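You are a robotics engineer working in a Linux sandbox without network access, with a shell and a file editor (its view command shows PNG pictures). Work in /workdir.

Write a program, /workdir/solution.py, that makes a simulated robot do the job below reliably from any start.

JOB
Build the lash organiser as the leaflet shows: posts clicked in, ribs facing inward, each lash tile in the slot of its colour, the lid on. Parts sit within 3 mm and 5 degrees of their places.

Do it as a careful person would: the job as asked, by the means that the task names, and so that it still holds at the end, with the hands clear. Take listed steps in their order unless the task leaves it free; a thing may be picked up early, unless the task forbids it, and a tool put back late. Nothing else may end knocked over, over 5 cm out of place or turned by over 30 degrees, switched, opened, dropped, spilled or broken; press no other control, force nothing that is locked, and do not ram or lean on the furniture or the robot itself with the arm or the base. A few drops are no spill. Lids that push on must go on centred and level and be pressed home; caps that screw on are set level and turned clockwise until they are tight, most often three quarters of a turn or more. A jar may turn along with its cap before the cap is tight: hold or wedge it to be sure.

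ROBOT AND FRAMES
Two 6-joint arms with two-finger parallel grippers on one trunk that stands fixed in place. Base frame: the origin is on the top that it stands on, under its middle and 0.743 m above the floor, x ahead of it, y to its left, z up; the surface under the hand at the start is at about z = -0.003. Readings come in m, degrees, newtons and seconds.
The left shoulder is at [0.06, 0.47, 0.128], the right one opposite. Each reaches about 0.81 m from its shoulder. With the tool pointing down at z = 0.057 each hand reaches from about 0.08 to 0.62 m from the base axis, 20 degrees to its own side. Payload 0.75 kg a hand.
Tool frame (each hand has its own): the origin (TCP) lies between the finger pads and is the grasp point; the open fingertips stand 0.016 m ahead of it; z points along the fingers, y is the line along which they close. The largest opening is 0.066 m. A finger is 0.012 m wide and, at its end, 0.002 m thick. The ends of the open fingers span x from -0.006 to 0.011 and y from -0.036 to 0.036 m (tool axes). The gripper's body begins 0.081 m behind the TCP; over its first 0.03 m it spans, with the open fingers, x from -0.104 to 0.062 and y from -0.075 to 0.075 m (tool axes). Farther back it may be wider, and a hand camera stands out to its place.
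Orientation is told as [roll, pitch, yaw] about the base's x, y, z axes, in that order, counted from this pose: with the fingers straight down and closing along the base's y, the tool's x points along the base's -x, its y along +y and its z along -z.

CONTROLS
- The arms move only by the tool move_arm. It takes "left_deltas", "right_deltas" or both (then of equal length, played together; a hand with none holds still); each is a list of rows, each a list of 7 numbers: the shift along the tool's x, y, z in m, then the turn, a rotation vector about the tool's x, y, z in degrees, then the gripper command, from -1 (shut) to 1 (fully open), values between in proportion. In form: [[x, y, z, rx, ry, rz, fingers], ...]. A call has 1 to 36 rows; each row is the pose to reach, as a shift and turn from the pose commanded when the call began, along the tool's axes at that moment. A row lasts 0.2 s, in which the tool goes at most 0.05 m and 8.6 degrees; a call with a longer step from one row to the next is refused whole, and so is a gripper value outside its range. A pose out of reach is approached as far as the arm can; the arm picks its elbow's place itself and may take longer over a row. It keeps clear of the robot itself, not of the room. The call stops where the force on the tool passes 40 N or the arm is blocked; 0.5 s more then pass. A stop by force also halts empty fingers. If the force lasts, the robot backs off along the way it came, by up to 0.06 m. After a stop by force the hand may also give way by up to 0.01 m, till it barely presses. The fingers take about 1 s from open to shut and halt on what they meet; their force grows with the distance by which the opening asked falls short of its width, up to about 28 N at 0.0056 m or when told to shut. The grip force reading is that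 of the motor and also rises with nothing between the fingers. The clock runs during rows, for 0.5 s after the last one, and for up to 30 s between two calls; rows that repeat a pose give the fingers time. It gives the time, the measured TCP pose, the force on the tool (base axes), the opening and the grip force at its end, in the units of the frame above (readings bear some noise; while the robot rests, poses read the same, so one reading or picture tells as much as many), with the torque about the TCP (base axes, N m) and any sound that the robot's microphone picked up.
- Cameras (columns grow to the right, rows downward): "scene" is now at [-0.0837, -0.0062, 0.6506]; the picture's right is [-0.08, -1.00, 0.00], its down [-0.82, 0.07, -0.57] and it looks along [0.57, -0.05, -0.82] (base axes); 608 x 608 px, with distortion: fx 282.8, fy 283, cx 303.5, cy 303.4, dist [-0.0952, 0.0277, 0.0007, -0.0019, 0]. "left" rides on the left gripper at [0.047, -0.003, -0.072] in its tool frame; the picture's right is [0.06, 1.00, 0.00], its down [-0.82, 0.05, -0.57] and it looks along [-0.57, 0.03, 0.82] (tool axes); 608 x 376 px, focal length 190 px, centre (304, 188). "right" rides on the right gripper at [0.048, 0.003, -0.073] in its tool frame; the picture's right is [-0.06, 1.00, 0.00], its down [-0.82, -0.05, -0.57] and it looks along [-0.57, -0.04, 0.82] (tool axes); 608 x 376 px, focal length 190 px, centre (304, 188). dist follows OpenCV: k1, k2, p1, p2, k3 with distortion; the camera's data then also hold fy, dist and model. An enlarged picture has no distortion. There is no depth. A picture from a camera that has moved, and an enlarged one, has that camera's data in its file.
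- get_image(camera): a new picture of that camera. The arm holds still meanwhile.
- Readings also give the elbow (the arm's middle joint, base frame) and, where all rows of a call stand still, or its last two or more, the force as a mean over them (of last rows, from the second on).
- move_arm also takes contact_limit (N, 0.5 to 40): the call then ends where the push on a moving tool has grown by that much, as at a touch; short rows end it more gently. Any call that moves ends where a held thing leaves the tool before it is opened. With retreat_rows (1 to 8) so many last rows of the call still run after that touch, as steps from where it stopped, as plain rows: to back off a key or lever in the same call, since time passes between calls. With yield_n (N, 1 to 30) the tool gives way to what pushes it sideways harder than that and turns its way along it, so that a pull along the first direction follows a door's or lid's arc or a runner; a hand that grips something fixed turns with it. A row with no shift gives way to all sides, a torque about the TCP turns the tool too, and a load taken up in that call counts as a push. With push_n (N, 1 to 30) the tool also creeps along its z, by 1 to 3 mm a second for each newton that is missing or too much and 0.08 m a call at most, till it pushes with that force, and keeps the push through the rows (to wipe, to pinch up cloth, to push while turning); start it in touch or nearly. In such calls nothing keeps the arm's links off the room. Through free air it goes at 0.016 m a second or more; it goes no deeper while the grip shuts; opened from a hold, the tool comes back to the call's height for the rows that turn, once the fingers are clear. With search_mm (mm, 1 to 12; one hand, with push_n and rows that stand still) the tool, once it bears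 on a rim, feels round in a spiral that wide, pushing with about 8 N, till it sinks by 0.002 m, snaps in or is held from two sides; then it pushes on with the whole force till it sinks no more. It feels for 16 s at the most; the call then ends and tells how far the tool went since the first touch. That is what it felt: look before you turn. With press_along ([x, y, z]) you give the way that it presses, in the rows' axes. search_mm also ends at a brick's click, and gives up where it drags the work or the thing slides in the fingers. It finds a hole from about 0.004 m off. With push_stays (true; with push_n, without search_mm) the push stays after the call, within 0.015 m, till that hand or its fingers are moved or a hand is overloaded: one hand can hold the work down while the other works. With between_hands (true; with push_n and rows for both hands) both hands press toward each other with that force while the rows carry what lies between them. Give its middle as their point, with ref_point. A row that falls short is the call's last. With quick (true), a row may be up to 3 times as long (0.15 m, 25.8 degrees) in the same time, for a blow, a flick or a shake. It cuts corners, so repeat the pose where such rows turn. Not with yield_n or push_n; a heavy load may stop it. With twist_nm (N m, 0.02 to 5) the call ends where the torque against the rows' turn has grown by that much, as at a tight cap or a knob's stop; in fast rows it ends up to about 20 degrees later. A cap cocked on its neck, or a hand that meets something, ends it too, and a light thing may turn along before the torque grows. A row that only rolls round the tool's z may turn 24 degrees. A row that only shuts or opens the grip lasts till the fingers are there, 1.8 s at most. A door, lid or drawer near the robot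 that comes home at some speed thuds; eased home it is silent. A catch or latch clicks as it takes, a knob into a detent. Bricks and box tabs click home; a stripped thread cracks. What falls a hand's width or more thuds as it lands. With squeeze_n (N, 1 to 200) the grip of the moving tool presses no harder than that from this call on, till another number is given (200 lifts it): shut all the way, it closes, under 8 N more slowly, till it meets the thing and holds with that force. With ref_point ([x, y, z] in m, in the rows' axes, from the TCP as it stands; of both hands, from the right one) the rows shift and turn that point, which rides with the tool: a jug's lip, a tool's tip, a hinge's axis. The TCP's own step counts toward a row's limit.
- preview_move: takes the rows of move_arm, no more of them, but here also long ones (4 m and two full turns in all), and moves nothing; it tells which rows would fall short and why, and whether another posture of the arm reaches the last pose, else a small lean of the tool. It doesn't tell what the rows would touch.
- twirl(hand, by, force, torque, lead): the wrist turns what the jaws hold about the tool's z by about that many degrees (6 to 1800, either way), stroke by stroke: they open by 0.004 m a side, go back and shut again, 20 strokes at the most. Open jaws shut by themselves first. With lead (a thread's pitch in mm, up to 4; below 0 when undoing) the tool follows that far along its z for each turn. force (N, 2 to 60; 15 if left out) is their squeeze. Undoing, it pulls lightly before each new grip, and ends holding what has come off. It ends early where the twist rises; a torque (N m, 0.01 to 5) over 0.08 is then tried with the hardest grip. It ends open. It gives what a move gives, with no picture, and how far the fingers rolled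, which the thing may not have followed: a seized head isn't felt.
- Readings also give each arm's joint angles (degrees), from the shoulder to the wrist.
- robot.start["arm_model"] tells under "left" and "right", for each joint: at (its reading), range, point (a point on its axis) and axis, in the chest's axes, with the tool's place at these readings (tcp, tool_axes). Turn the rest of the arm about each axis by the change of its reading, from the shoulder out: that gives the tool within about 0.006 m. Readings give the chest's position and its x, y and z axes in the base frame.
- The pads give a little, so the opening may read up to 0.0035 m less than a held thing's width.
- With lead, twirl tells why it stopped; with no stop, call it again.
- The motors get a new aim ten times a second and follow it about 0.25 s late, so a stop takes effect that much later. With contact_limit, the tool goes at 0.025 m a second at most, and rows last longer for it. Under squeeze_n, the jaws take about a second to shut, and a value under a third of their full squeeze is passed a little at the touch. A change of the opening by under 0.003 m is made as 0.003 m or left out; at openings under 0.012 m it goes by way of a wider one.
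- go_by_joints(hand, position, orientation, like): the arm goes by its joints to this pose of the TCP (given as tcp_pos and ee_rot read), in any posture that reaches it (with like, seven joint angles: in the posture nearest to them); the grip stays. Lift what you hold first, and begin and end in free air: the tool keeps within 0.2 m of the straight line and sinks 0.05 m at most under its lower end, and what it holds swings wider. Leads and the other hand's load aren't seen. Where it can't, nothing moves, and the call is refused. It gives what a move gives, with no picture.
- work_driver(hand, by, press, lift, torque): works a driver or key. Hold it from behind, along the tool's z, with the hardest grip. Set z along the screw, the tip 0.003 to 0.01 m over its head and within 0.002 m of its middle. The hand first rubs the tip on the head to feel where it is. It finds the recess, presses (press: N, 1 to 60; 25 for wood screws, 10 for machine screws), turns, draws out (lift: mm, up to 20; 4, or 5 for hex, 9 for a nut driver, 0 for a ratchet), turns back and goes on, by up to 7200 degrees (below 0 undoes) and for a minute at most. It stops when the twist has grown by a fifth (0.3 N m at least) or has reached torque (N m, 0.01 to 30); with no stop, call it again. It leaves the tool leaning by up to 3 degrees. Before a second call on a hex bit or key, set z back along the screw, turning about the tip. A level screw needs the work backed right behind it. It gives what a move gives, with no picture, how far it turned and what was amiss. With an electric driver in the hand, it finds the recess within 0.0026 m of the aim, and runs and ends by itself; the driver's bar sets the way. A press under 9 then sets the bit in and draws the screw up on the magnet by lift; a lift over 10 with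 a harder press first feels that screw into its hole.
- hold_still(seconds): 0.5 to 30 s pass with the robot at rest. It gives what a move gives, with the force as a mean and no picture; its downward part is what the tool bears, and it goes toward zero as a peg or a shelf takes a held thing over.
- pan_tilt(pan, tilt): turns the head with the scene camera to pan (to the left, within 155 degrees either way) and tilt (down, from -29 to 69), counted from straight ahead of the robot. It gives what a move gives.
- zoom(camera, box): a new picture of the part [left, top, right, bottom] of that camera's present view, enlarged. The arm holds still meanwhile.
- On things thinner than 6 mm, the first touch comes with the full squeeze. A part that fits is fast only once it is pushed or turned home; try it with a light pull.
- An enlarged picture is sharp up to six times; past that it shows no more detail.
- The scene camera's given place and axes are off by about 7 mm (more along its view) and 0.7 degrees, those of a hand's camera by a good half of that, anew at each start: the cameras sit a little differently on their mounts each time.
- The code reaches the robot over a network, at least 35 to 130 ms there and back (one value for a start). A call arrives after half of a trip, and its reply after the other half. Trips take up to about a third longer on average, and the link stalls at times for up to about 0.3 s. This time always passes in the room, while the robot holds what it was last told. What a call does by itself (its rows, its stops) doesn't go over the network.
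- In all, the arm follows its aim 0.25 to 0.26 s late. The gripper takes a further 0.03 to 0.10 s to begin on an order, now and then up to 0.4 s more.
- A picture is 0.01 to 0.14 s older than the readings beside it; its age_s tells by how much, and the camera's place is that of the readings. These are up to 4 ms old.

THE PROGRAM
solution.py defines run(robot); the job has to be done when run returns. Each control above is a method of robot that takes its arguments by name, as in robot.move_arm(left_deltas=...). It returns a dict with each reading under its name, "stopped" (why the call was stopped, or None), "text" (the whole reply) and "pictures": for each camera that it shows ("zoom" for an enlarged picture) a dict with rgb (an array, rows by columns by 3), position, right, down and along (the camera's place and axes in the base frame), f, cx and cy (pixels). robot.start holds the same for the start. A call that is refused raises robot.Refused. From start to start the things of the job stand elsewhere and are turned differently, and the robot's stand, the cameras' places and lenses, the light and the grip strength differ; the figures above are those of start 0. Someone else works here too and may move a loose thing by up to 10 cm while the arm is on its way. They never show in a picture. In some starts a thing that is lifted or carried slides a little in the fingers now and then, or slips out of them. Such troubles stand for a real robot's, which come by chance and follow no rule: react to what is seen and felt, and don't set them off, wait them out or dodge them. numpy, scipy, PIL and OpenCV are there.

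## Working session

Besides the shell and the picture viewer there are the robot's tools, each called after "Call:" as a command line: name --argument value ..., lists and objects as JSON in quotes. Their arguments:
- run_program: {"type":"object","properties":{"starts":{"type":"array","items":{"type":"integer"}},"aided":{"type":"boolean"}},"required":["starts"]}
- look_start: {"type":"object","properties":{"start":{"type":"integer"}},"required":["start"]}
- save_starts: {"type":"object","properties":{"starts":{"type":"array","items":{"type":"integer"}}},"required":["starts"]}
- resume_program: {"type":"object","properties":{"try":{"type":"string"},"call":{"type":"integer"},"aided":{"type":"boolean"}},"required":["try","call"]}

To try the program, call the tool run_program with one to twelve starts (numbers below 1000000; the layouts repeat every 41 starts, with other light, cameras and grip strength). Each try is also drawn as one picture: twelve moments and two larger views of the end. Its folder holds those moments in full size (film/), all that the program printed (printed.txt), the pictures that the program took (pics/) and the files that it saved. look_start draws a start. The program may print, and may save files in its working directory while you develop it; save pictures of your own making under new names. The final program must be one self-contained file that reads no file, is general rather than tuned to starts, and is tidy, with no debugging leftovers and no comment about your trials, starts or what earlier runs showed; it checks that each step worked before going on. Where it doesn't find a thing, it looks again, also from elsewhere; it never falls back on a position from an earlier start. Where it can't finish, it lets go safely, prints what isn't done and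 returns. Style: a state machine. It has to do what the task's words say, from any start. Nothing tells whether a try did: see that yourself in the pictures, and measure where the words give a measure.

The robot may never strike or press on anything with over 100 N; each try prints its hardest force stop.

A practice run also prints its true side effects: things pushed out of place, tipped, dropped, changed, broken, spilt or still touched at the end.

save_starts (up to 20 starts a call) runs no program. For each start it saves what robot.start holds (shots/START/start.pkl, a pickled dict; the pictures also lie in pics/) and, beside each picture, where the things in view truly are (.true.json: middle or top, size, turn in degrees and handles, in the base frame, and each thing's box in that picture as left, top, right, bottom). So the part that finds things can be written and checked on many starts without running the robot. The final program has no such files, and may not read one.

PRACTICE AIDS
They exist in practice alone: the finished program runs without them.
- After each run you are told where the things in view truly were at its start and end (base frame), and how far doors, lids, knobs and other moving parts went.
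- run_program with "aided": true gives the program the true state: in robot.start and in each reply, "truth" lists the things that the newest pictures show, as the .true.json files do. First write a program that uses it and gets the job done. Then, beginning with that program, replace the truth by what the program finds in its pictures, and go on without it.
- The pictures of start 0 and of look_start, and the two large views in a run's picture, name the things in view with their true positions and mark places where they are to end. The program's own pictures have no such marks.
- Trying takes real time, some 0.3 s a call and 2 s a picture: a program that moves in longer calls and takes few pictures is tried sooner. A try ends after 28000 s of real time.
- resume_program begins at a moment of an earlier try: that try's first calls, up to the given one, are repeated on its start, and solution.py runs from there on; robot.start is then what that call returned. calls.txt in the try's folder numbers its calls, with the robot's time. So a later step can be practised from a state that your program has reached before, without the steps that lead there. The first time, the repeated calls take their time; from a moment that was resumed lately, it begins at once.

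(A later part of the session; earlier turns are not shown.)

```bash
cd /workdir && ls && wc -l src/* && cat build.py && cat sm
```

```text
build.py
exp
lg
mont.py
pics
runs
shots
sm
solution.py
src
src_013
src_014
src_016
src_019
src_020
src_021
start0
v
  111 src/00_head.py
  227 src/10_shapes.py
  335 src/20_vision.py
  276 src/30_arm.py
  166 src/40_parts.py
  230 src/50_bench.py
  213 src/60_plans.py
  404 src/70_job.py
 1962 total
import sys,glob,pickle
# build.py [final] key=value ... N:key=value (for layout N only)
s=''.join(open(f).read() for f in sorted(glob.glob('/workdir/src/*.py')))
if 'final' not in sys.argv:
    opt={}; per={}
    for a in sys.argv[1:]:
        k,v=a.split('=',1); v=int(v) if v.isdigit() else v
        if ':' in k: per.setdefault(k.split(':')[0],{})[k.split(':')[1]]=v
        else: opt[k]=v
    st=lambda n:pickle.load(open(f'/workdir/shots/{n}/start.pkl','rb'))
    opt['per']=[(list(st(n)['left_tcp_pos'])+list(st(n)['right_tcp_pos']),o) for n,o in per.items()]
    s+=f'\nOPT={opt!r}\n'+open('/workdir/exp/wrap.py').read()
open('/workdir/solution.py','w').write(s); compile(s,'solution.py','exec'); print(len(s.split('\n')),'lines')
#!/bin/bash
# sm RUNPREFIX: one line of events per run
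for d in /workdir/runs/$1_*; do echo -n "$(basename $d): "; grep -E 'SETBACK|STOPPED|back_out|Traceback|REFUSED|hand_over|drag|finish|set_down|INJECT|HUNT|FLIPPED' $d/dev.txt | sed -E "s/SETBACK Setback//; s/STOPPED stopped in row [0-9]+ //; s/; the commanded.*//; s/hand_over/H/; s/back_out/B/; s/drag/D/; s/ *INJECT drop ([a-z ]+) \[.*/DROP \1/; s/ *HUNT [a-z ]+ True.*/found/; s/ *HUNT [a-z ]+ False.*/-/; s/ *FLIPPED/FLIP/; s/\] /]/; s/ +$//" | grep -v 'stopped on its way' | tr '\n' ' '; echo; done
```

```bash
cd /workdir && cat src/00_head.py src/10_shapes.py src/20_vision.py
```

```text
"""Builds the lash organiser: posts, side panels, end panels, lash tiles, lid.

The arms are soft and their readings are off by millimetres and degrees, so every grip and
every fit is steered by sight: solid models of the parts are fitted to the edges in the
pictures, and each fit also teaches a model of the arm's error.
"""
import contextlib
import functools
import itertools
from dataclasses import dataclass, replace

import cv2
import numpy as np
from scipy import ndimage
from scipy.optimize import linear_sum_assignment
from scipy.spatial import ConvexHull
from scipy.spatial.transform import Rotation

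MM = 0.001
DEG = np.pi / 180
UP = np.array([0.0, 0.0, 1.0])


class Setback(Exception):
    """A step did not work out and may be tried again."""


# ---------------------------------------------------------------- poses

DOWNWARD = np.diag([-1.0, 1.0, -1.0, 1.0])


def pose(rotation, position):
    T = np.eye(4)
    T[:3, :3], T[:3, 3] = rotation, position
    return T


def shift(x=0.0, y=0.0, z=0.0):
    return pose(np.eye(3), (x, y, z))


def twist(v):
    """The pose given by a shift and a rotation vector."""
    return pose(cv2.Rodrigues(np.array(v[3:], float))[0], v[:3])


def untwist(T):
    return np.r_[T[:3, 3], Rotation.from_matrix(T[:3, :3]).as_rotvec()]


def turn(x=0.0, y=0.0, z=0.0):
    return twist((0, 0, 0, x, y, z))


def pivoted(point, T):
    """The same motion, but with its turn about that point."""
    return shift(*point) @ T @ shift(*-np.asarray(point))


def inverse(T):
    return pose(T[:3, :3].T, -T[:3, :3].T @ T[:3, 3])


def apply(T, points):
    return np.asarray(points, float) @ T[:3, :3].T + T[:3, 3]


def yaw_of(T):
    return np.arctan2(T[1, 0], T[0, 0])


def wrap(angle, period=2 * np.pi):
    return (angle + period / 2) % period - period / 2


def norm(v):
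    return np.linalg.norm(v, axis=-1)


def unit(v):
    return v / np.maximum(norm(v), 1e-12)[..., None]


def adjoint(T):
    """Turns a small twist in the frame T into the same twist in T's parent frame."""
    R = T[:3, :3]
    return np.block([[R, np.cross(T[:3, 3], R.T).T], [np.zeros((3, 3)), R]])


def spread(mm, degrees):
    """Covariance of a small twist, from its deviations along and about the three axes."""
    return np.diag(np.r_[np.ones(3) * mm * MM, np.ones(3) * degrees * DEG] ** 2)


def about(point, covariance):
    """The covariance of a twist whose turns are about that point rather than the origin."""
    return adjoint(shift(*point)) @ covariance @ adjoint(shift(*point)).T


def eased(count):
    """Shares of a way, up to 1, in steps that are shorter at both ends."""
    steps = np.minimum(np.minimum(np.arange(1, count + 1), np.arange(count, 0, -1) - 0.4), 3)
    return np.cumsum(steps) / steps.sum()


def camera_pose(picture):
    u, _, vt = np.linalg.svd(np.c_[picture["right"], picture["down"], picture["along"]])
    return pose(u @ vt, picture["position"])


# ---------------------------------------------------------------- solid models (mm)

COLOURS = ["white", "yellow", "orange", "red", "pink", "purple", "blue", "teal", "green"]

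# What each material looks like against the table's grey:
# hue and its half width (degrees), least and most saturation, least and most brightness.
LOOKS = {
    "nothing": (0, 180, -1, 2, -1, 9), "robot": (0, 180, -1, 2, -1, 9),
    "finger": (0, 180, -1, 0.4, -1, 0.6), "tray": (0, 180, -1, 0.4, -1, 0.62),
    "marble": (0, 180, -1, 0.2, 0.5, 9), "glass": (0, 180, -1, 0.45, -1, 9),
    "gold": (38, 20, 0.42, 2, -1, 9), "panel": (316, 48, 0.06, 0.6, 0.15, 9),
    "white": (0, 180, -1, 0.2, 0.45, 9), "yellow": (52, 12, 0.4, 2, 0.15, 9),
    "orange": (24, 11, 0.4, 2, 0.15, 9), "red": (356, 14, 0.5, 2, 0.12, 9),
    "pink": (330, 20, 0.15, 0.6, 0.2, 9), "purple": (268, 22, 0.3, 2, 0.12, 9),
    "blue": (221, 17, 0.35, 2, 0.12, 9), "teal": (187, 18, 0.35, 2, 0.12, 9),
    "green": (122, 30, 0.3, 2, 0.12, 9),
}
MATERIALS = list(LOOKS)
NOTHING, ROBOT, FINGER, GLASS, GOLD, WHITE = map(
    MATERIALS.index, ("nothing", "robot", "finger", "glass", "gold", "white"))


def box(material, x, y, z):
    return material, list(itertools.product(x, y, z))


def tapered(material, *levels):
    """A convex solid through rectangles (x range, y range, z)."""
    return material, [p for x, y, z in levels for p in itertools.product(x, y, [z])]


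def bevelled(material, x, y, z, bevel):
    """A box with its upright edges cut off."""
    (x0, x1), (y0, y1) = x, y
    return material, [*itertools.product((x0 + bevel, x1 - bevel), y, z), *itertools.product(x, (y0 + bevel, y1 - bevel), z)]


def span(half, middle=0.0):
    return middle - half, middle + half


def moved(solids, x=0.0, y=0.0, z=0.0, yaw=0.0):
    return [(material, apply(shift(x, y, z) @ turn(z=yaw), corners)) for material, corners in solids]


def fourfold(solid):
    return [moved([solid], yaw=k * np.pi / 2)[0] for k in range(4)]


class Shape:
    """A union of convex solids, with points strung along their edges."""

    FACES, STEP = 14, 0.7 * MM

    def __init__(self, solids, roughness=0.35):
        self.roughness = roughness * MM
        self.material = np.array([MATERIALS.index(material) for material, _ in solids])
        self.corners = [np.array(corners, float) * MM for _, corners in solids]
        self.bounds = np.array([list(itertools.product(*zip(c.min(0), c.max(0)))) for c in self.corners])
        self.planes = np.tile([0.0, 0.0, 0.0, -1.0], (len(solids), self.FACES, 1))
        edges, made_of = [], []
        for planes, corners, (material, _) in zip(self.planes, self.corners, solids):
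            faces = np.unique(np.round(ConvexHull(corners).equations, 7), axis=0)[:self.FACES]
            planes[:len(faces)] = faces
            on = np.abs(corners @ faces[:, :3].T + faces[:, 3]) < 1e-6
            edges += [corners[[i, j]] for i, j in itertools.combinations(range(len(corners)), 2)
                      if (on[i] & on[j]).sum() >= 2]
            made_of += [material] * (len(edges) - len(made_of))
        edges = np.array(edges)
        self.outline = np.vstack([np.linspace(a, b, 2 + int(norm(b - a) / (5 * MM))) for a, b in edges])
        self.centre, self.half = (edges.max((0, 1)) + edges.min((0, 1))) / 2, np.ptp(edges, axis=(0, 1)) / 2
        starts, ways = edges[:, 0], edges[:, 1] - edges[:, 0]
        pieces = np.maximum((norm(ways) / self.STEP).astype(int), 1) * ~np.isin(made_of, ("marble", "robot", "nothing"))
        edge = np.repeat(np.arange(len(pieces)), pieces)
        self.steps = ways[edge] / pieces[edge, None]
        self.points = starts[edge] + self.steps * (np.concatenate([np.arange(n) for n in pieces]) + 0.5)[:, None]
        self.glassy = np.array(made_of)[edge] == "glass"

    def distance(self, points):
        """Rough least distance of the points from the shape, up to 2 cm; negative if one is inside."""
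        points = points[np.all(np.abs(points - self.centre) < self.half + 0.02, axis=1)]
        faces = self.planes.reshape(-1, 4)
        heights = (points @ faces[:, :3].T + faces[:, 3]).reshape(len(points), *self.planes.shape[:2])
        return heights.max(2).min(initial=0.02)


def lowest(solids):
    return min(apply(T, shape.outline)[:, 2].min() for T, shape in solids)


def separation(ones, others):
    """Rough distance, up to 2 cm, between two sets of solids (pose and shape)."""
    least = 0.02
    for (A, one), (B, other) in itertools.product(ones, others):
        T = inverse(A) @ B
        if np.all(np.abs(apply(T, other.centre) - one.centre) < one.half + np.abs(T[:3, :3]) @ other.half + 0.02):
            least = min(least, one.distance(apply(T, other.outline)), other.distance(apply(inverse(T), one.outline)))
    return least


def socket(material):
    return fourfold(tapered(material, ((4.5, 8.5), span(8.5), 0), ((4.5, 8.5), span(8.5), 7.5),
                            ((5.45, 8.5), span(8.5), 10)))


def panel(half_length):
    return [box("panel", span(half_length), span(2), (11, 42)), box("panel", span(half_length - 5.5), span(2), (0, 12))]


def rib(start, end):
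    return tapered("panel", ((start, end), (0, 6.5), 0.01), ((start, end), (0, 6.5), 39.5),
                   ((start + 1.45, end - 1.45), (0, 6.5), 42))


def finger(side):
    """The origin is on the pad, level with the tool's."""
    return [tapered("finger", ((-1.7, 8.2), (-0.08 * side, 1.85 * side), 16),
                    ((-26.2, 21.9), (6.84 * side, 31.8 * side), -52)),
            box("robot", (4, 26), (6.5 * side, 27 * side), (-59, -39)),
            box("robot", (-29, 19), (7.5 * side, 31 * side), (-81, -52))]


FOOT_HEIGHT = 16 * MM
CORNERS = [(102, 50), (-102, 50), (-102, -50), (102, -50)]
TRAY = [box("tray", span(139), span(126), (-6, 0))] + [
    box("tray", x, y, (-6, 5)) for side in (-1, 1)
    for x, y in ((span(2, 137 * side), span(126)), (span(139), span(2, 124 * side)))]

FOOT = Shape([box("marble", span(122), (-83, 67), (-16, 0))]
             + [solid for corner in CORNERS for solid in moved(socket("gold"), *corner)]
             + [box(colour, span(8.3, 20 * k - 80), (-65.8, -61.2), (-1, 0.1))
                for k, colour in enumerate(COLOURS) if colour != "white"])
POST = Shape(fourfold(tapered("gold", ((2.57, 9), (2.57, 9), 0), ((2.57, 9), (2.57, 9), 55.1),
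                              ((3.9, 8.3), (3.9, 8.3), 58)))
             + [tapered("gold", (span(2.75), span(2.75), -9), (span(4), span(4), -7.3), (span(4), span(4), 58))])
SIDE = Shape(panel(97.4) + [rib(max(x + 3.1, -91), min(x + 16.9, 91)) for x in range(-100, 100, 20)])
END = Shape(panel(45.4))
TILES = {colour + " tile": Shape([box(colour, span(47), span(2.55), (0, 64))]) for colour in COLOURS}
LID = Shape([box("gold", span(19.5), span(6.5), (20.5, 35.5)), box("robot", span(5), span(5), (12, 20.5)),
             box("glass", span(115), span(63), (0, 12))], roughness=0.45)
TILE_TRAY = Shape(TRAY + [box("tray", span(8.5, -81), span(8.5, y), (0, 10)) for y in (-84, -28, 28, 84)]
                  + [box("tray", span(2, x), span(118), (0, 8)) for x in (-3, 99)]
                  + [box("tray", span(5, x), span(118), (0, 12)) for x in (18, 78)], roughness=2)
PANEL_TRAY = Shape(TRAY + [box("tray", span(9, x + 2.5), span(71), (0, 10)) for x in (-23, -67)]
                   + [box("tray", span(6, -107), span(30, y), (0, 10)) for y in (-58, 58)], roughness=2)
BEHIND_TRAY = Shape([tapered("nothing", ((180, 500), span(420), -20), ((265, 500), span(420), 300))])
GRIPPER = Shape([box("robot", (-30, 30), span(75), (-125, -81)), box("robot", (25, 64), span(24), (-112, -70)),
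                 box("robot", (-104, -25), span(26), (-140, -88)), box("robot", span(36), span(38), (-230, -120))])
FOREARM = Shape([box("robot", span(52), span(52), (-40, 345))])
SURROUNDINGS = Shape([box("robot", (-200, 35), span(35), (-20, 700)), box("robot", span(55), span(55), (-20, 15))]
                     + [box("robot", (-200, 590), span(50, y), (-20, 200)) for y in (-700, 700)]
                     + [bevelled("robot", (-160, 60 + half), span(half, y), (-20, top), bevel) for y in (-470, 470)
                        for half, top, bevel in ((105, 0, 2), (99, 8, 50), (75, 170, 40))])
FINGERS = {side: Shape(finger(side)) for side in (-1, 1)}


def hand_at(T, *openings):
    """The solids of a gripper with its tool at this pose and its fingers at these openings."""
    return [(T, GRIPPER)] + [(T @ shift(y=side * opening / 2), FINGERS[side])
                             for opening in openings for side in (-1, 1)]


# ---------------------------------------------------------------- frames and what is known of them

class Frame:
    """A pose that hangs on a parent; with a shape it is a body."""

    def __init__(self, T, parent=None, shape=None, name=""):
        self.T, self.parent, self.shape, self.name = T, parent, shape, name

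    @property
    def world(self):
        return self.T if self.parent is None else self.parent.world @ self.T

    @property
    def centre(self):
        return apply(self.world, self.shape.centre)

    def lose(self):
        """Takes it off its parent: its pose is then only where it was last seen."""
        self.T, self.parent = self.world, None

    def hangs_on(self, *frames):
        return self in frames or self.parent is not None and self.parent.hangs_on(*frames)


class Belief:
    """The joint covariance of the frames' errors, each a small twist in its own axes."""

    def __init__(self, doubts=()):
        self.slots, self.covariance = {}, np.zeros((0, 0))
        for frame, doubt in doubts:
            self.doubt(frame, doubt)

    def doubt(self, frame, covariance, keep=1.0):
        """Adds to the frame's covariance, keeping that share of its error so far."""
        if frame not in self.slots:
            self.slots[frame] = slice(len(self.covariance), len(self.covariance) + 6)
            self.covariance = np.pad(self.covariance, (0, 6))
        slot = self.slots[frame]
        self.covariance[slot] *= keep
        self.covariance[:, slot] *= keep
        self.covariance[slot, slot] += covariance
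        return frame

    def place(self, frame, T, parent, covariance):
        """Gives the frame a new pose and forgets the old one."""
        frame.T, frame.parent = T, parent
        self.doubt(frame, covariance, keep=0.0)

    def motion(self, frame):
        """The frame's twist in the base's axes for each error."""
        motion = np.zeros((6, len(self.covariance)))
        while frame is not None:
            if frame in self.slots:
                motion[:, self.slots[frame]] = adjoint(frame.world)
            frame = frame.parent
        return motion

    def rehang(self, frame, parent):
        """Hangs the frame on another parent where it is."""
        change = np.eye(len(self.covariance))
        change[self.slots[frame]] = adjoint(inverse(frame.world)) @ (self.motion(frame) - self.motion(parent))
        self.covariance = change @ self.covariance @ change.T
        frame.T, frame.parent = inverse(parent.world) @ frame.world, parent


# ---------------------------------------------------------------- seeing

def likeness(colour, material):
    """How well colours (relative to the table's) match the materials, from 0 to 1."""
    hsv = cv2.cvtColor(np.float32(colour).reshape(1, -1, 3), cv2.COLOR_RGB2HSV).reshape(np.shape(colour))
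    hue, width, s_low, s_high, v_low, v_high = np.moveaxis(np.float32(list(LOOKS.values()))[material], -1, 0)
    h, s, v = np.moveaxis(hsv, -1, 0)
    s = s - 0.025 / (v + 0.03)
    misses = [(np.abs(wrap(h - hue, 360)) - width) / 10, (s_low - s) / (0.3 * np.abs(s_low) + 0.02),
              (s - s_high) / 0.12, (v_low - v) / 0.12, (v - v_high) / 0.15]
    return np.clip(1 - np.max(misses, axis=0), 0, 1)


class View:
    """An undistorted picture and the frame of the camera that took it."""

    def __init__(self, picture, camera, grey):
        self.colour = picture["rgb"].astype(np.float32) / np.float32(grey)
        self.f, self.centre = picture["f"], np.array([picture["cx"], picture["cy"]]) - 0.5
< truncated lines 358-425 >
...    slope = np.einsum("nkj,nj->nk", normals[solid], rays[ray]) + 1e-12
            reach = heights[solid] / slope
            entries = np.where(slope < 0, reach, -np.inf)
            face, entry = entries.argmax(1), entries.max(1)
            hits = np.flatnonzero((entry > 0.005) & (entry < np.where(slope > 0, reach, np.inf).min(1))
                                  & (entry < depth[ray]))
            hits = hits[np.argsort(-entry[hits])]
            depth[ray[hits]], owner[ray[hits]] = entry[hits], number
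            material[ray[hits]] = shape.material[solid[hits]]
            normal[ray[hits]] = normals[solid[hits], face[hits]]
        return depth, owner, material, normal


class Edges:
    """Points on the visible model edges in one view, and the picture's edges beside them."""

    def __init__(self, view, bodies, tracked, spacing):
        self.view, self.bodies = view, bodies
        to_camera = inverse(view.camera.world)
        found = []
        for number, body in enumerate(bodies):
            if body not in tracked:
                continue
            T = to_camera @ body.world
            local = apply(T, body.shape.points)
            index = np.flatnonzero((local[:, 2] > 0.02) & view.inside(view.pixels(local), 5))
            local = local[index]
            along = view.pixels(local + body.shape.steps[index] @ T[:3, :3].T) - view.pixels(local)
            kept = np.flatnonzero(np.diff(np.cumsum(np.r_[0, norm(along)]) // spacing))
            found.append(np.c_[local[kept], unit(along[kept]), np.full(len(kept), number), index[kept],
                               body.shape.glassy[index[kept]]])
        found = np.vstack(found)
        pixels, across = view.pixels(found[:, :3]), found[:, 4:2:-1] * [1, -1]
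        offsets = np.array([-2.5, -0.1, 0.1, 2.5])
        probes = (pixels + offsets[:, None, None] * across).reshape(-1, 2)
        depth, owner, material, normal = (a.reshape(4, len(found), *a.shape[1:])
                                          for a in view.cast(probes, bodies, np.tile(found[:, 7] > 0, 4)))
        gap = (depth[1:3] - found[:, 2]) / (found[:, 2] / view.f + 0.05 * MM)
        own = (np.abs(gap) < 1.5) & (owner[1:3] == found[:, 5])
        alike = np.sum(normal[:-1] * normal[1:], axis=2)
        outline = material[1] != material[2]
        crease = ((alike[1] < 0.5) | (np.abs(depth[1] - depth[2]) > 8 * MM)) & (alike[0] > 0.98) & (alike[2] > 0.98)
        crease &= material[1] != GLASS
        hidden = (material == ROBOT).any(0) | ((material[1:3] == FINGER) & ~own).any(0)
        kept = (own.any(0) & (gap.min(0) > -1.5) & (outline | crease) & ~hidden
                & (material[0] == material[1]) & (material[2] == material[3]))
        flip = ~own[0] | (own[1] & (material[2] > material[1]))
        self.local, self.pixels = found[kept, :3], pixels[kept]
        self.across = np.where(flip[:, None], -across, across)[kept]
        self.owner, self.index = found[kept, 5].astype(int), found[kept, 6].astype(int)
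        self.inner = np.where(flip, material[2], material[1])[kept]
        self.outer = np.where(flip, material[1], material[2])[kept]

    def slopes(self, belief):
        """How far each point moves across its edge (pixels) for each error."""
        camera = self.view.camera
        push = np.c_[self.across, -np.sum(self.across * self.local[:, :2], 1) / self.local[:, 2]]
        push = (push * self.view.f / self.local[:, 2:]) @ camera.world[:3, :3].T
        push = np.c_[push, np.cross(apply(camera.world, self.local), push)]
        slopes = -push @ belief.motion(camera)
        for number in set(self.owner):
            slopes[self.owner == number] += push[self.owner == number] @ belief.motion(self.bodies[number])
        return slopes

    def noise(self):
        """Deviation of each point (pixels), from the picture's grain and the model's roughness."""
        roughness = np.array([body.shape.roughness for body in self.bodies])[self.owner]
        return np.hypot(1.2, roughness * self.view.f / self.local[:, 2])

    def search(self, reach):
        """For each point and each offset across its edge: the nearest picture edge and its worth."""
        if not len(self.pixels):
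            return np.zeros((2, 0, 2 * reach + 1))
        offsets = np.arange(-reach - 4, reach + 5)
        grid = self.pixels[:, None] + offsets[:, None] * self.across[:, None]
        along = self.across[:, None, ::-1] * [1, -1]
        profile = np.mean([self.view.sample(grid + k * along) for k in (-3, -1.5, 0, 1.5, 3)], axis=0)
        profile = ndimage.gaussian_filter1d(profile, 0.7, axis=1)
        change = (profile[:, 4:-2] - profile[:, 2:-4])
        light = change.mean(2)
        strength = np.sqrt(light ** 2 + 2 * np.sum((change - light[..., None]) ** 2, axis=2))
        before, here, after = strength[:, :-2], strength[:, 1:-1], strength[:, 2:]
        inner, outer = (profile[:, 1:-7] + profile[:, 2:-6]) / 2, (profile[:, 6:-2] + profile[:, 7:-1]) / 2
        is_inner, stays_inner = (self.view.likeness(side, self.inner[:, None]) for side in (inner, outer))
        is_outer = likeness(outer, self.outer[:, None]) * (self.outer != NOTHING)[:, None]
        fits = np.where((self.inner == self.outer)[:, None], 0.5 * stays_inner,
                        np.maximum(1 - stays_inner, 0.5 * is_outer))
        fits = np.maximum(fits, np.select([self.inner == GLASS, self.inner == WHITE], [1, 0.4])[:, None])
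        contrast = here / (0.025 + 0.04 * profile[:, 4:-4].mean(2))
        worth = contrast ** 2 / (1 + contrast ** 2) * (0.1 + 0.9 * is_inner) * (0.1 + 0.9 * fits)
        peak = (here > before) & (here >= after) & self.view.inside(grid[:, 4:-4], 2)
        peak &= (worth > 0.12) & (here > 0.35 * ndimage.maximum_filter1d(here, 9, axis=1))
        place = offsets[4:-4] + 0.5 * (after - before) / np.maximum(2 * here - before - after, 1e-6)
        column = np.arange(2 * reach + 1)
        left = np.maximum.accumulate(np.where(peak, column, -999), axis=1)
        right = np.minimum.accumulate(np.where(peak, column, 999)[:, ::-1], axis=1)[:, ::-1]
        nearest = np.clip(np.where(column - left <= right - column, left, right), 0, 2 * reach)
        return np.array([np.take_along_axis(a * peak, nearest, axis=1) for a in (place, worth)])


class Fit:
    """Moves the frames, within their covariance, till the models' edges meet the pictures'."""

    def __init__(self, views, bodies, tracked, belief, starts=60):
        self.belief, self.priors = belief, {frame: frame.T for frame in belief.slots}
        values, vectors = np.linalg.eigh(belief.covariance)
        self.root = (vectors * np.sqrt(np.abs(values)))[:, values > 1e-13]
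        state = np.zeros(self.root.shape[1])
        for stage in range(4):
            self.edges = [Edges(view, bodies, tracked, 5 if stage else 9) for view in views]
            J = np.vstack([edges.slopes(belief) for edges in self.edges]) @ self.root
            self.noise = np.concatenate([edges.noise() for edges in self.edges])
            doubt = np.percentile(norm(J), 90) if len(J) and not stage else 0.0
            reach = int(min(8 + 3 * doubt, 110))
            self.places, self.worths = np.concatenate([edges.search(reach) for edges in self.edges], axis=1)
            ways, guesses = np.eye(len(state)), np.zeros((1, len(state)))
            if doubt > 1.2:
                ways = np.linalg.eigh(J.T @ J)[1][:, -12:]
                guesses = np.random.default_rng(0).normal(size=(starts, ways.shape[1]))
                guesses *= np.linspace(0, 1.5, starts)[:, None] ** 0.5
            widths = np.geomspace(3 / stage, 0.9, 6) if stage else np.geomspace(max(0.7 * doubt, 3), 1.3, 14)
            step = ways @ self.settle(J @ ways, state @ ways, guesses, widths)
            state = state + step
            errors = self.root @ state
            for frame, slot in belief.slots.items():
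                frame.T = self.priors[frame] @ twist(errors[slot])
            if stage and np.abs(J @ step).max(initial=0) < 1.5:
                break
        self.surprise = norm(state)

    def settle(self, J, state, guesses, widths):
        """Runs robust least squares from every guess and returns the step that ends best."""
        reach, rows = self.places.shape[1] // 2, np.arange(len(J))
        for width in widths:
            offset = guesses @ J.T
            column = np.clip(np.rint(offset).astype(int) + reach, 0, 2 * reach)
            miss, worth = self.places[rows, column] - offset, self.worths[rows, column]
            agreement = worth * np.exp(-0.5 * (miss / np.maximum(width, 0.6 * self.noise)) ** 2)
            weight = agreement / np.maximum(self.noise, 1.5 * width) ** 2
            hessian = (weight[:, None] * J.T) @ J + np.eye(len(state))
            guesses = guesses + np.linalg.solve(hessian, ((weight * miss) @ J - state - guesses)[..., None])[..., 0]
        scores = agreement.sum(1) - np.sum((state + guesses) ** 2, axis=1)
        best = scores.argmax()
        self.score, self.hessian = scores[best], hessian[best]
        self.borne_out = (agreement[best] > 0.05) & (np.abs(miss[best]) < 1.1 * self.noise)
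        return guesses[best]

    def support(self, *bodies):
        """The share of the bodies' visible edges that the pictures bear out."""
        weight = np.concatenate([np.array([not bodies or body in bodies for body in edges.bodies])[edges.owner]
                                 * np.where(edges.inner == edges.outer, 0.2, 1) for edges in self.edges])
        return weight @ self.borne_out / (weight.sum() + 4)

    def accept(self):
        self.belief.covariance = self.root @ np.linalg.solve(self.hessian, self.root.T)

    def undo(self):
        for frame, prior in self.priors.items():
            frame.T = prior


def likely_places(view, marks, region, level, known=(), count=4):
    """The level poses in the region at which the marks (material, weight, x, y, z in mm) match best."""
    cell = 3 * MM
    rim = int(max(np.hypot(x, y) for _, _, x, y, _ in marks) * MM / cell) + 2
    xs, ys = (np.arange(low - rim * cell, high + rim * cell, cell) for low, high in region)
    unexplained = 1 - view.silhouette(known)
    masks = {material: cv2.GaussianBlur(view.mask(material) * unexplained, (0, 0), 1.5)
             for material in {mark[0] for mark in marks}}
    plans = {}
    for material, z in {(mark[0], mark[4]) for mark in marks}:
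        pixels = view.project(np.stack(np.broadcast_arrays(xs[:, None], ys, level + z * MM), axis=2))
        plans[material, z] = view.sample(pixels, masks[material]) * view.inside(pixels)
    yaws = np.arange(0, 360, 4) * DEG
    scores = np.zeros((len(yaws), len(xs) - 2 * rim, len(ys) - 2 * rim), np.float32)
    for score, yaw in zip(scores, yaws):
        cells = rim + np.rint(apply(turn(z=yaw), [mark[2:] for mark in marks]) * MM / cell).astype(int)
        for (material, weight, _, _, z), (i, j, _) in zip(marks, cells):
            score += weight * plans[material, z][i:i + score.shape[0], j:j + score.shape[1]]
    scores /= sum(max(mark[1], 0) for mark in marks)
    places = []
    while len(places) < count and scores.max() > 0.3:
        k, i, j = np.unravel_index(scores.argmax(), scores.shape)
        places.append(shift(xs[i + rim], ys[j + rim], level) @ turn(z=yaws[k]))
        scores[np.abs(wrap(yaws - yaws[k], np.pi)) < 0.7, max(i - 5, 0):i + 6, max(j - 5, 0):j + 6] = 0
    return places


class Clues:
    """What a view says about a thing of that material: 1 where it shows, -1 where not, 0 where it can't tell."""

    CELL = 3

    def __init__(self, view, material, bodies):
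        self.view, self.to_camera = view, inverse(view.camera.world)
        grid = np.stack(np.meshgrid(*(np.arange(0, size, self.CELL) for size in view.size)), axis=2)
        depth, owner, made_of = (a.reshape(grid.shape[:2]) for a in
                                 view.cast(grid.reshape(-1, 2), bodies, np.zeros(grid.size // 2, bool))[:3])
        colour = view.sample(grid, cv2.GaussianBlur(view.colour, (0, 0), 2))
        shows = view.sample(grid, cv2.GaussianBlur(view.mask(material), (0, 0), 1))
        table = (owner < 0) & (shows > 0.5)
        if material == "white" and table.any():
            blueness = (colour[..., 2] + 0.01) / (colour[..., 0] + 0.01)
            shows *= np.clip((blueness / np.percentile(blueness[table], 35) - 1.025) / 0.04, 0, 1)
        shared = shows if material == "white" else shows * view.likeness(colour, made_of)
        alike = np.isin(owner, [body for body in np.unique(owner[owner >= 0]) if shared[owner == body].mean() > 0.5])
        alike |= (owner >= 0) & (made_of == NOTHING)
        says = np.minimum(2 * shows - 1, ~ndimage.binary_dilation(alike, iterations=2))
        self.map = np.float32(np.dstack([says, depth]))

    def at(self, points):
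        local = apply(self.to_camera, points)
        pixels = self.view.pixels(local)
        says, depth = np.moveaxis(self.view.sample(pixels / self.CELL, self.map), -1, 0)
        return says * self.view.inside(pixels) * (local[..., 2] < depth + 4 * MM)


def likely_poses(clues, half, places, tumbles, count=4):
    """The poses near the places at which a block of that half size best accounts for the clues."""
    rng = np.random.default_rng(0)
    inner = half * np.array(list(itertools.product(*(np.arange(1 - n, n, 2) / n for n in np.ceil(np.sqrt(half / MM))))))

    def scores(turns, middles):
        axes = turns.as_matrix()
        points = middles[:, None] + inner @ axes.transpose(0, 2, 1)
        sights = [np.einsum("nij,ni->nj", axes, unit(middles - clue.view.camera.world[:3, 3])) for clue in clues]
        return sum(np.abs(sight) @ (half.prod() / half) * clue.at(points).mean(1) for sight, clue in zip(sights, clues))

    votes = np.maximum(sum(clue.at(places) for clue in clues).ravel(), 0) ** 4 + 1e-9
    middles = rng.choice(places.reshape(-1, 3), 3000, p=votes / votes.sum())
    turns = Rotation.from_quat(rng.normal(size=(len(middles), 4)) * [tumbles, tumbles, 1, 1])
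    best = scores(turns, middles)
    for size, number in zip(np.geomspace(1, 0.08, 60), np.geomspace(500, 60, 60)):
        kept = np.argsort(-best)[:int(number)]
        steps = size * rng.normal(size=(2, len(kept), 3))
        turned, shifted = Rotation.from_rotvec(0.2 * steps[0] * [tumbles, tumbles, 1]) * turns[kept], middles[kept] + 7 * MM * steps[1]
        trial = scores(turned, shifted)
        better = (trial > best[kept])[:, None]
        turns = Rotation.from_quat(np.where(better, turned.as_quat(), turns[kept].as_quat()))
        middles, best = np.where(better, shifted, middles[kept]), np.maximum(trial, best[kept])
    poses = []
    for k in np.argsort(-best)[:np.sum(best > 0)]:
        T = pose(turns[k].as_matrix(), middles[k])
        T = T @ turn(x=np.pi * (T[2, 2] < 0))
        if all(norm((T - other)[:3, 3]) > 6 * MM or np.abs(np.diag(inverse(T) @ other)).min() < 0.98 for other in poses):
            poses.append(T)
    return poses[:count]
```

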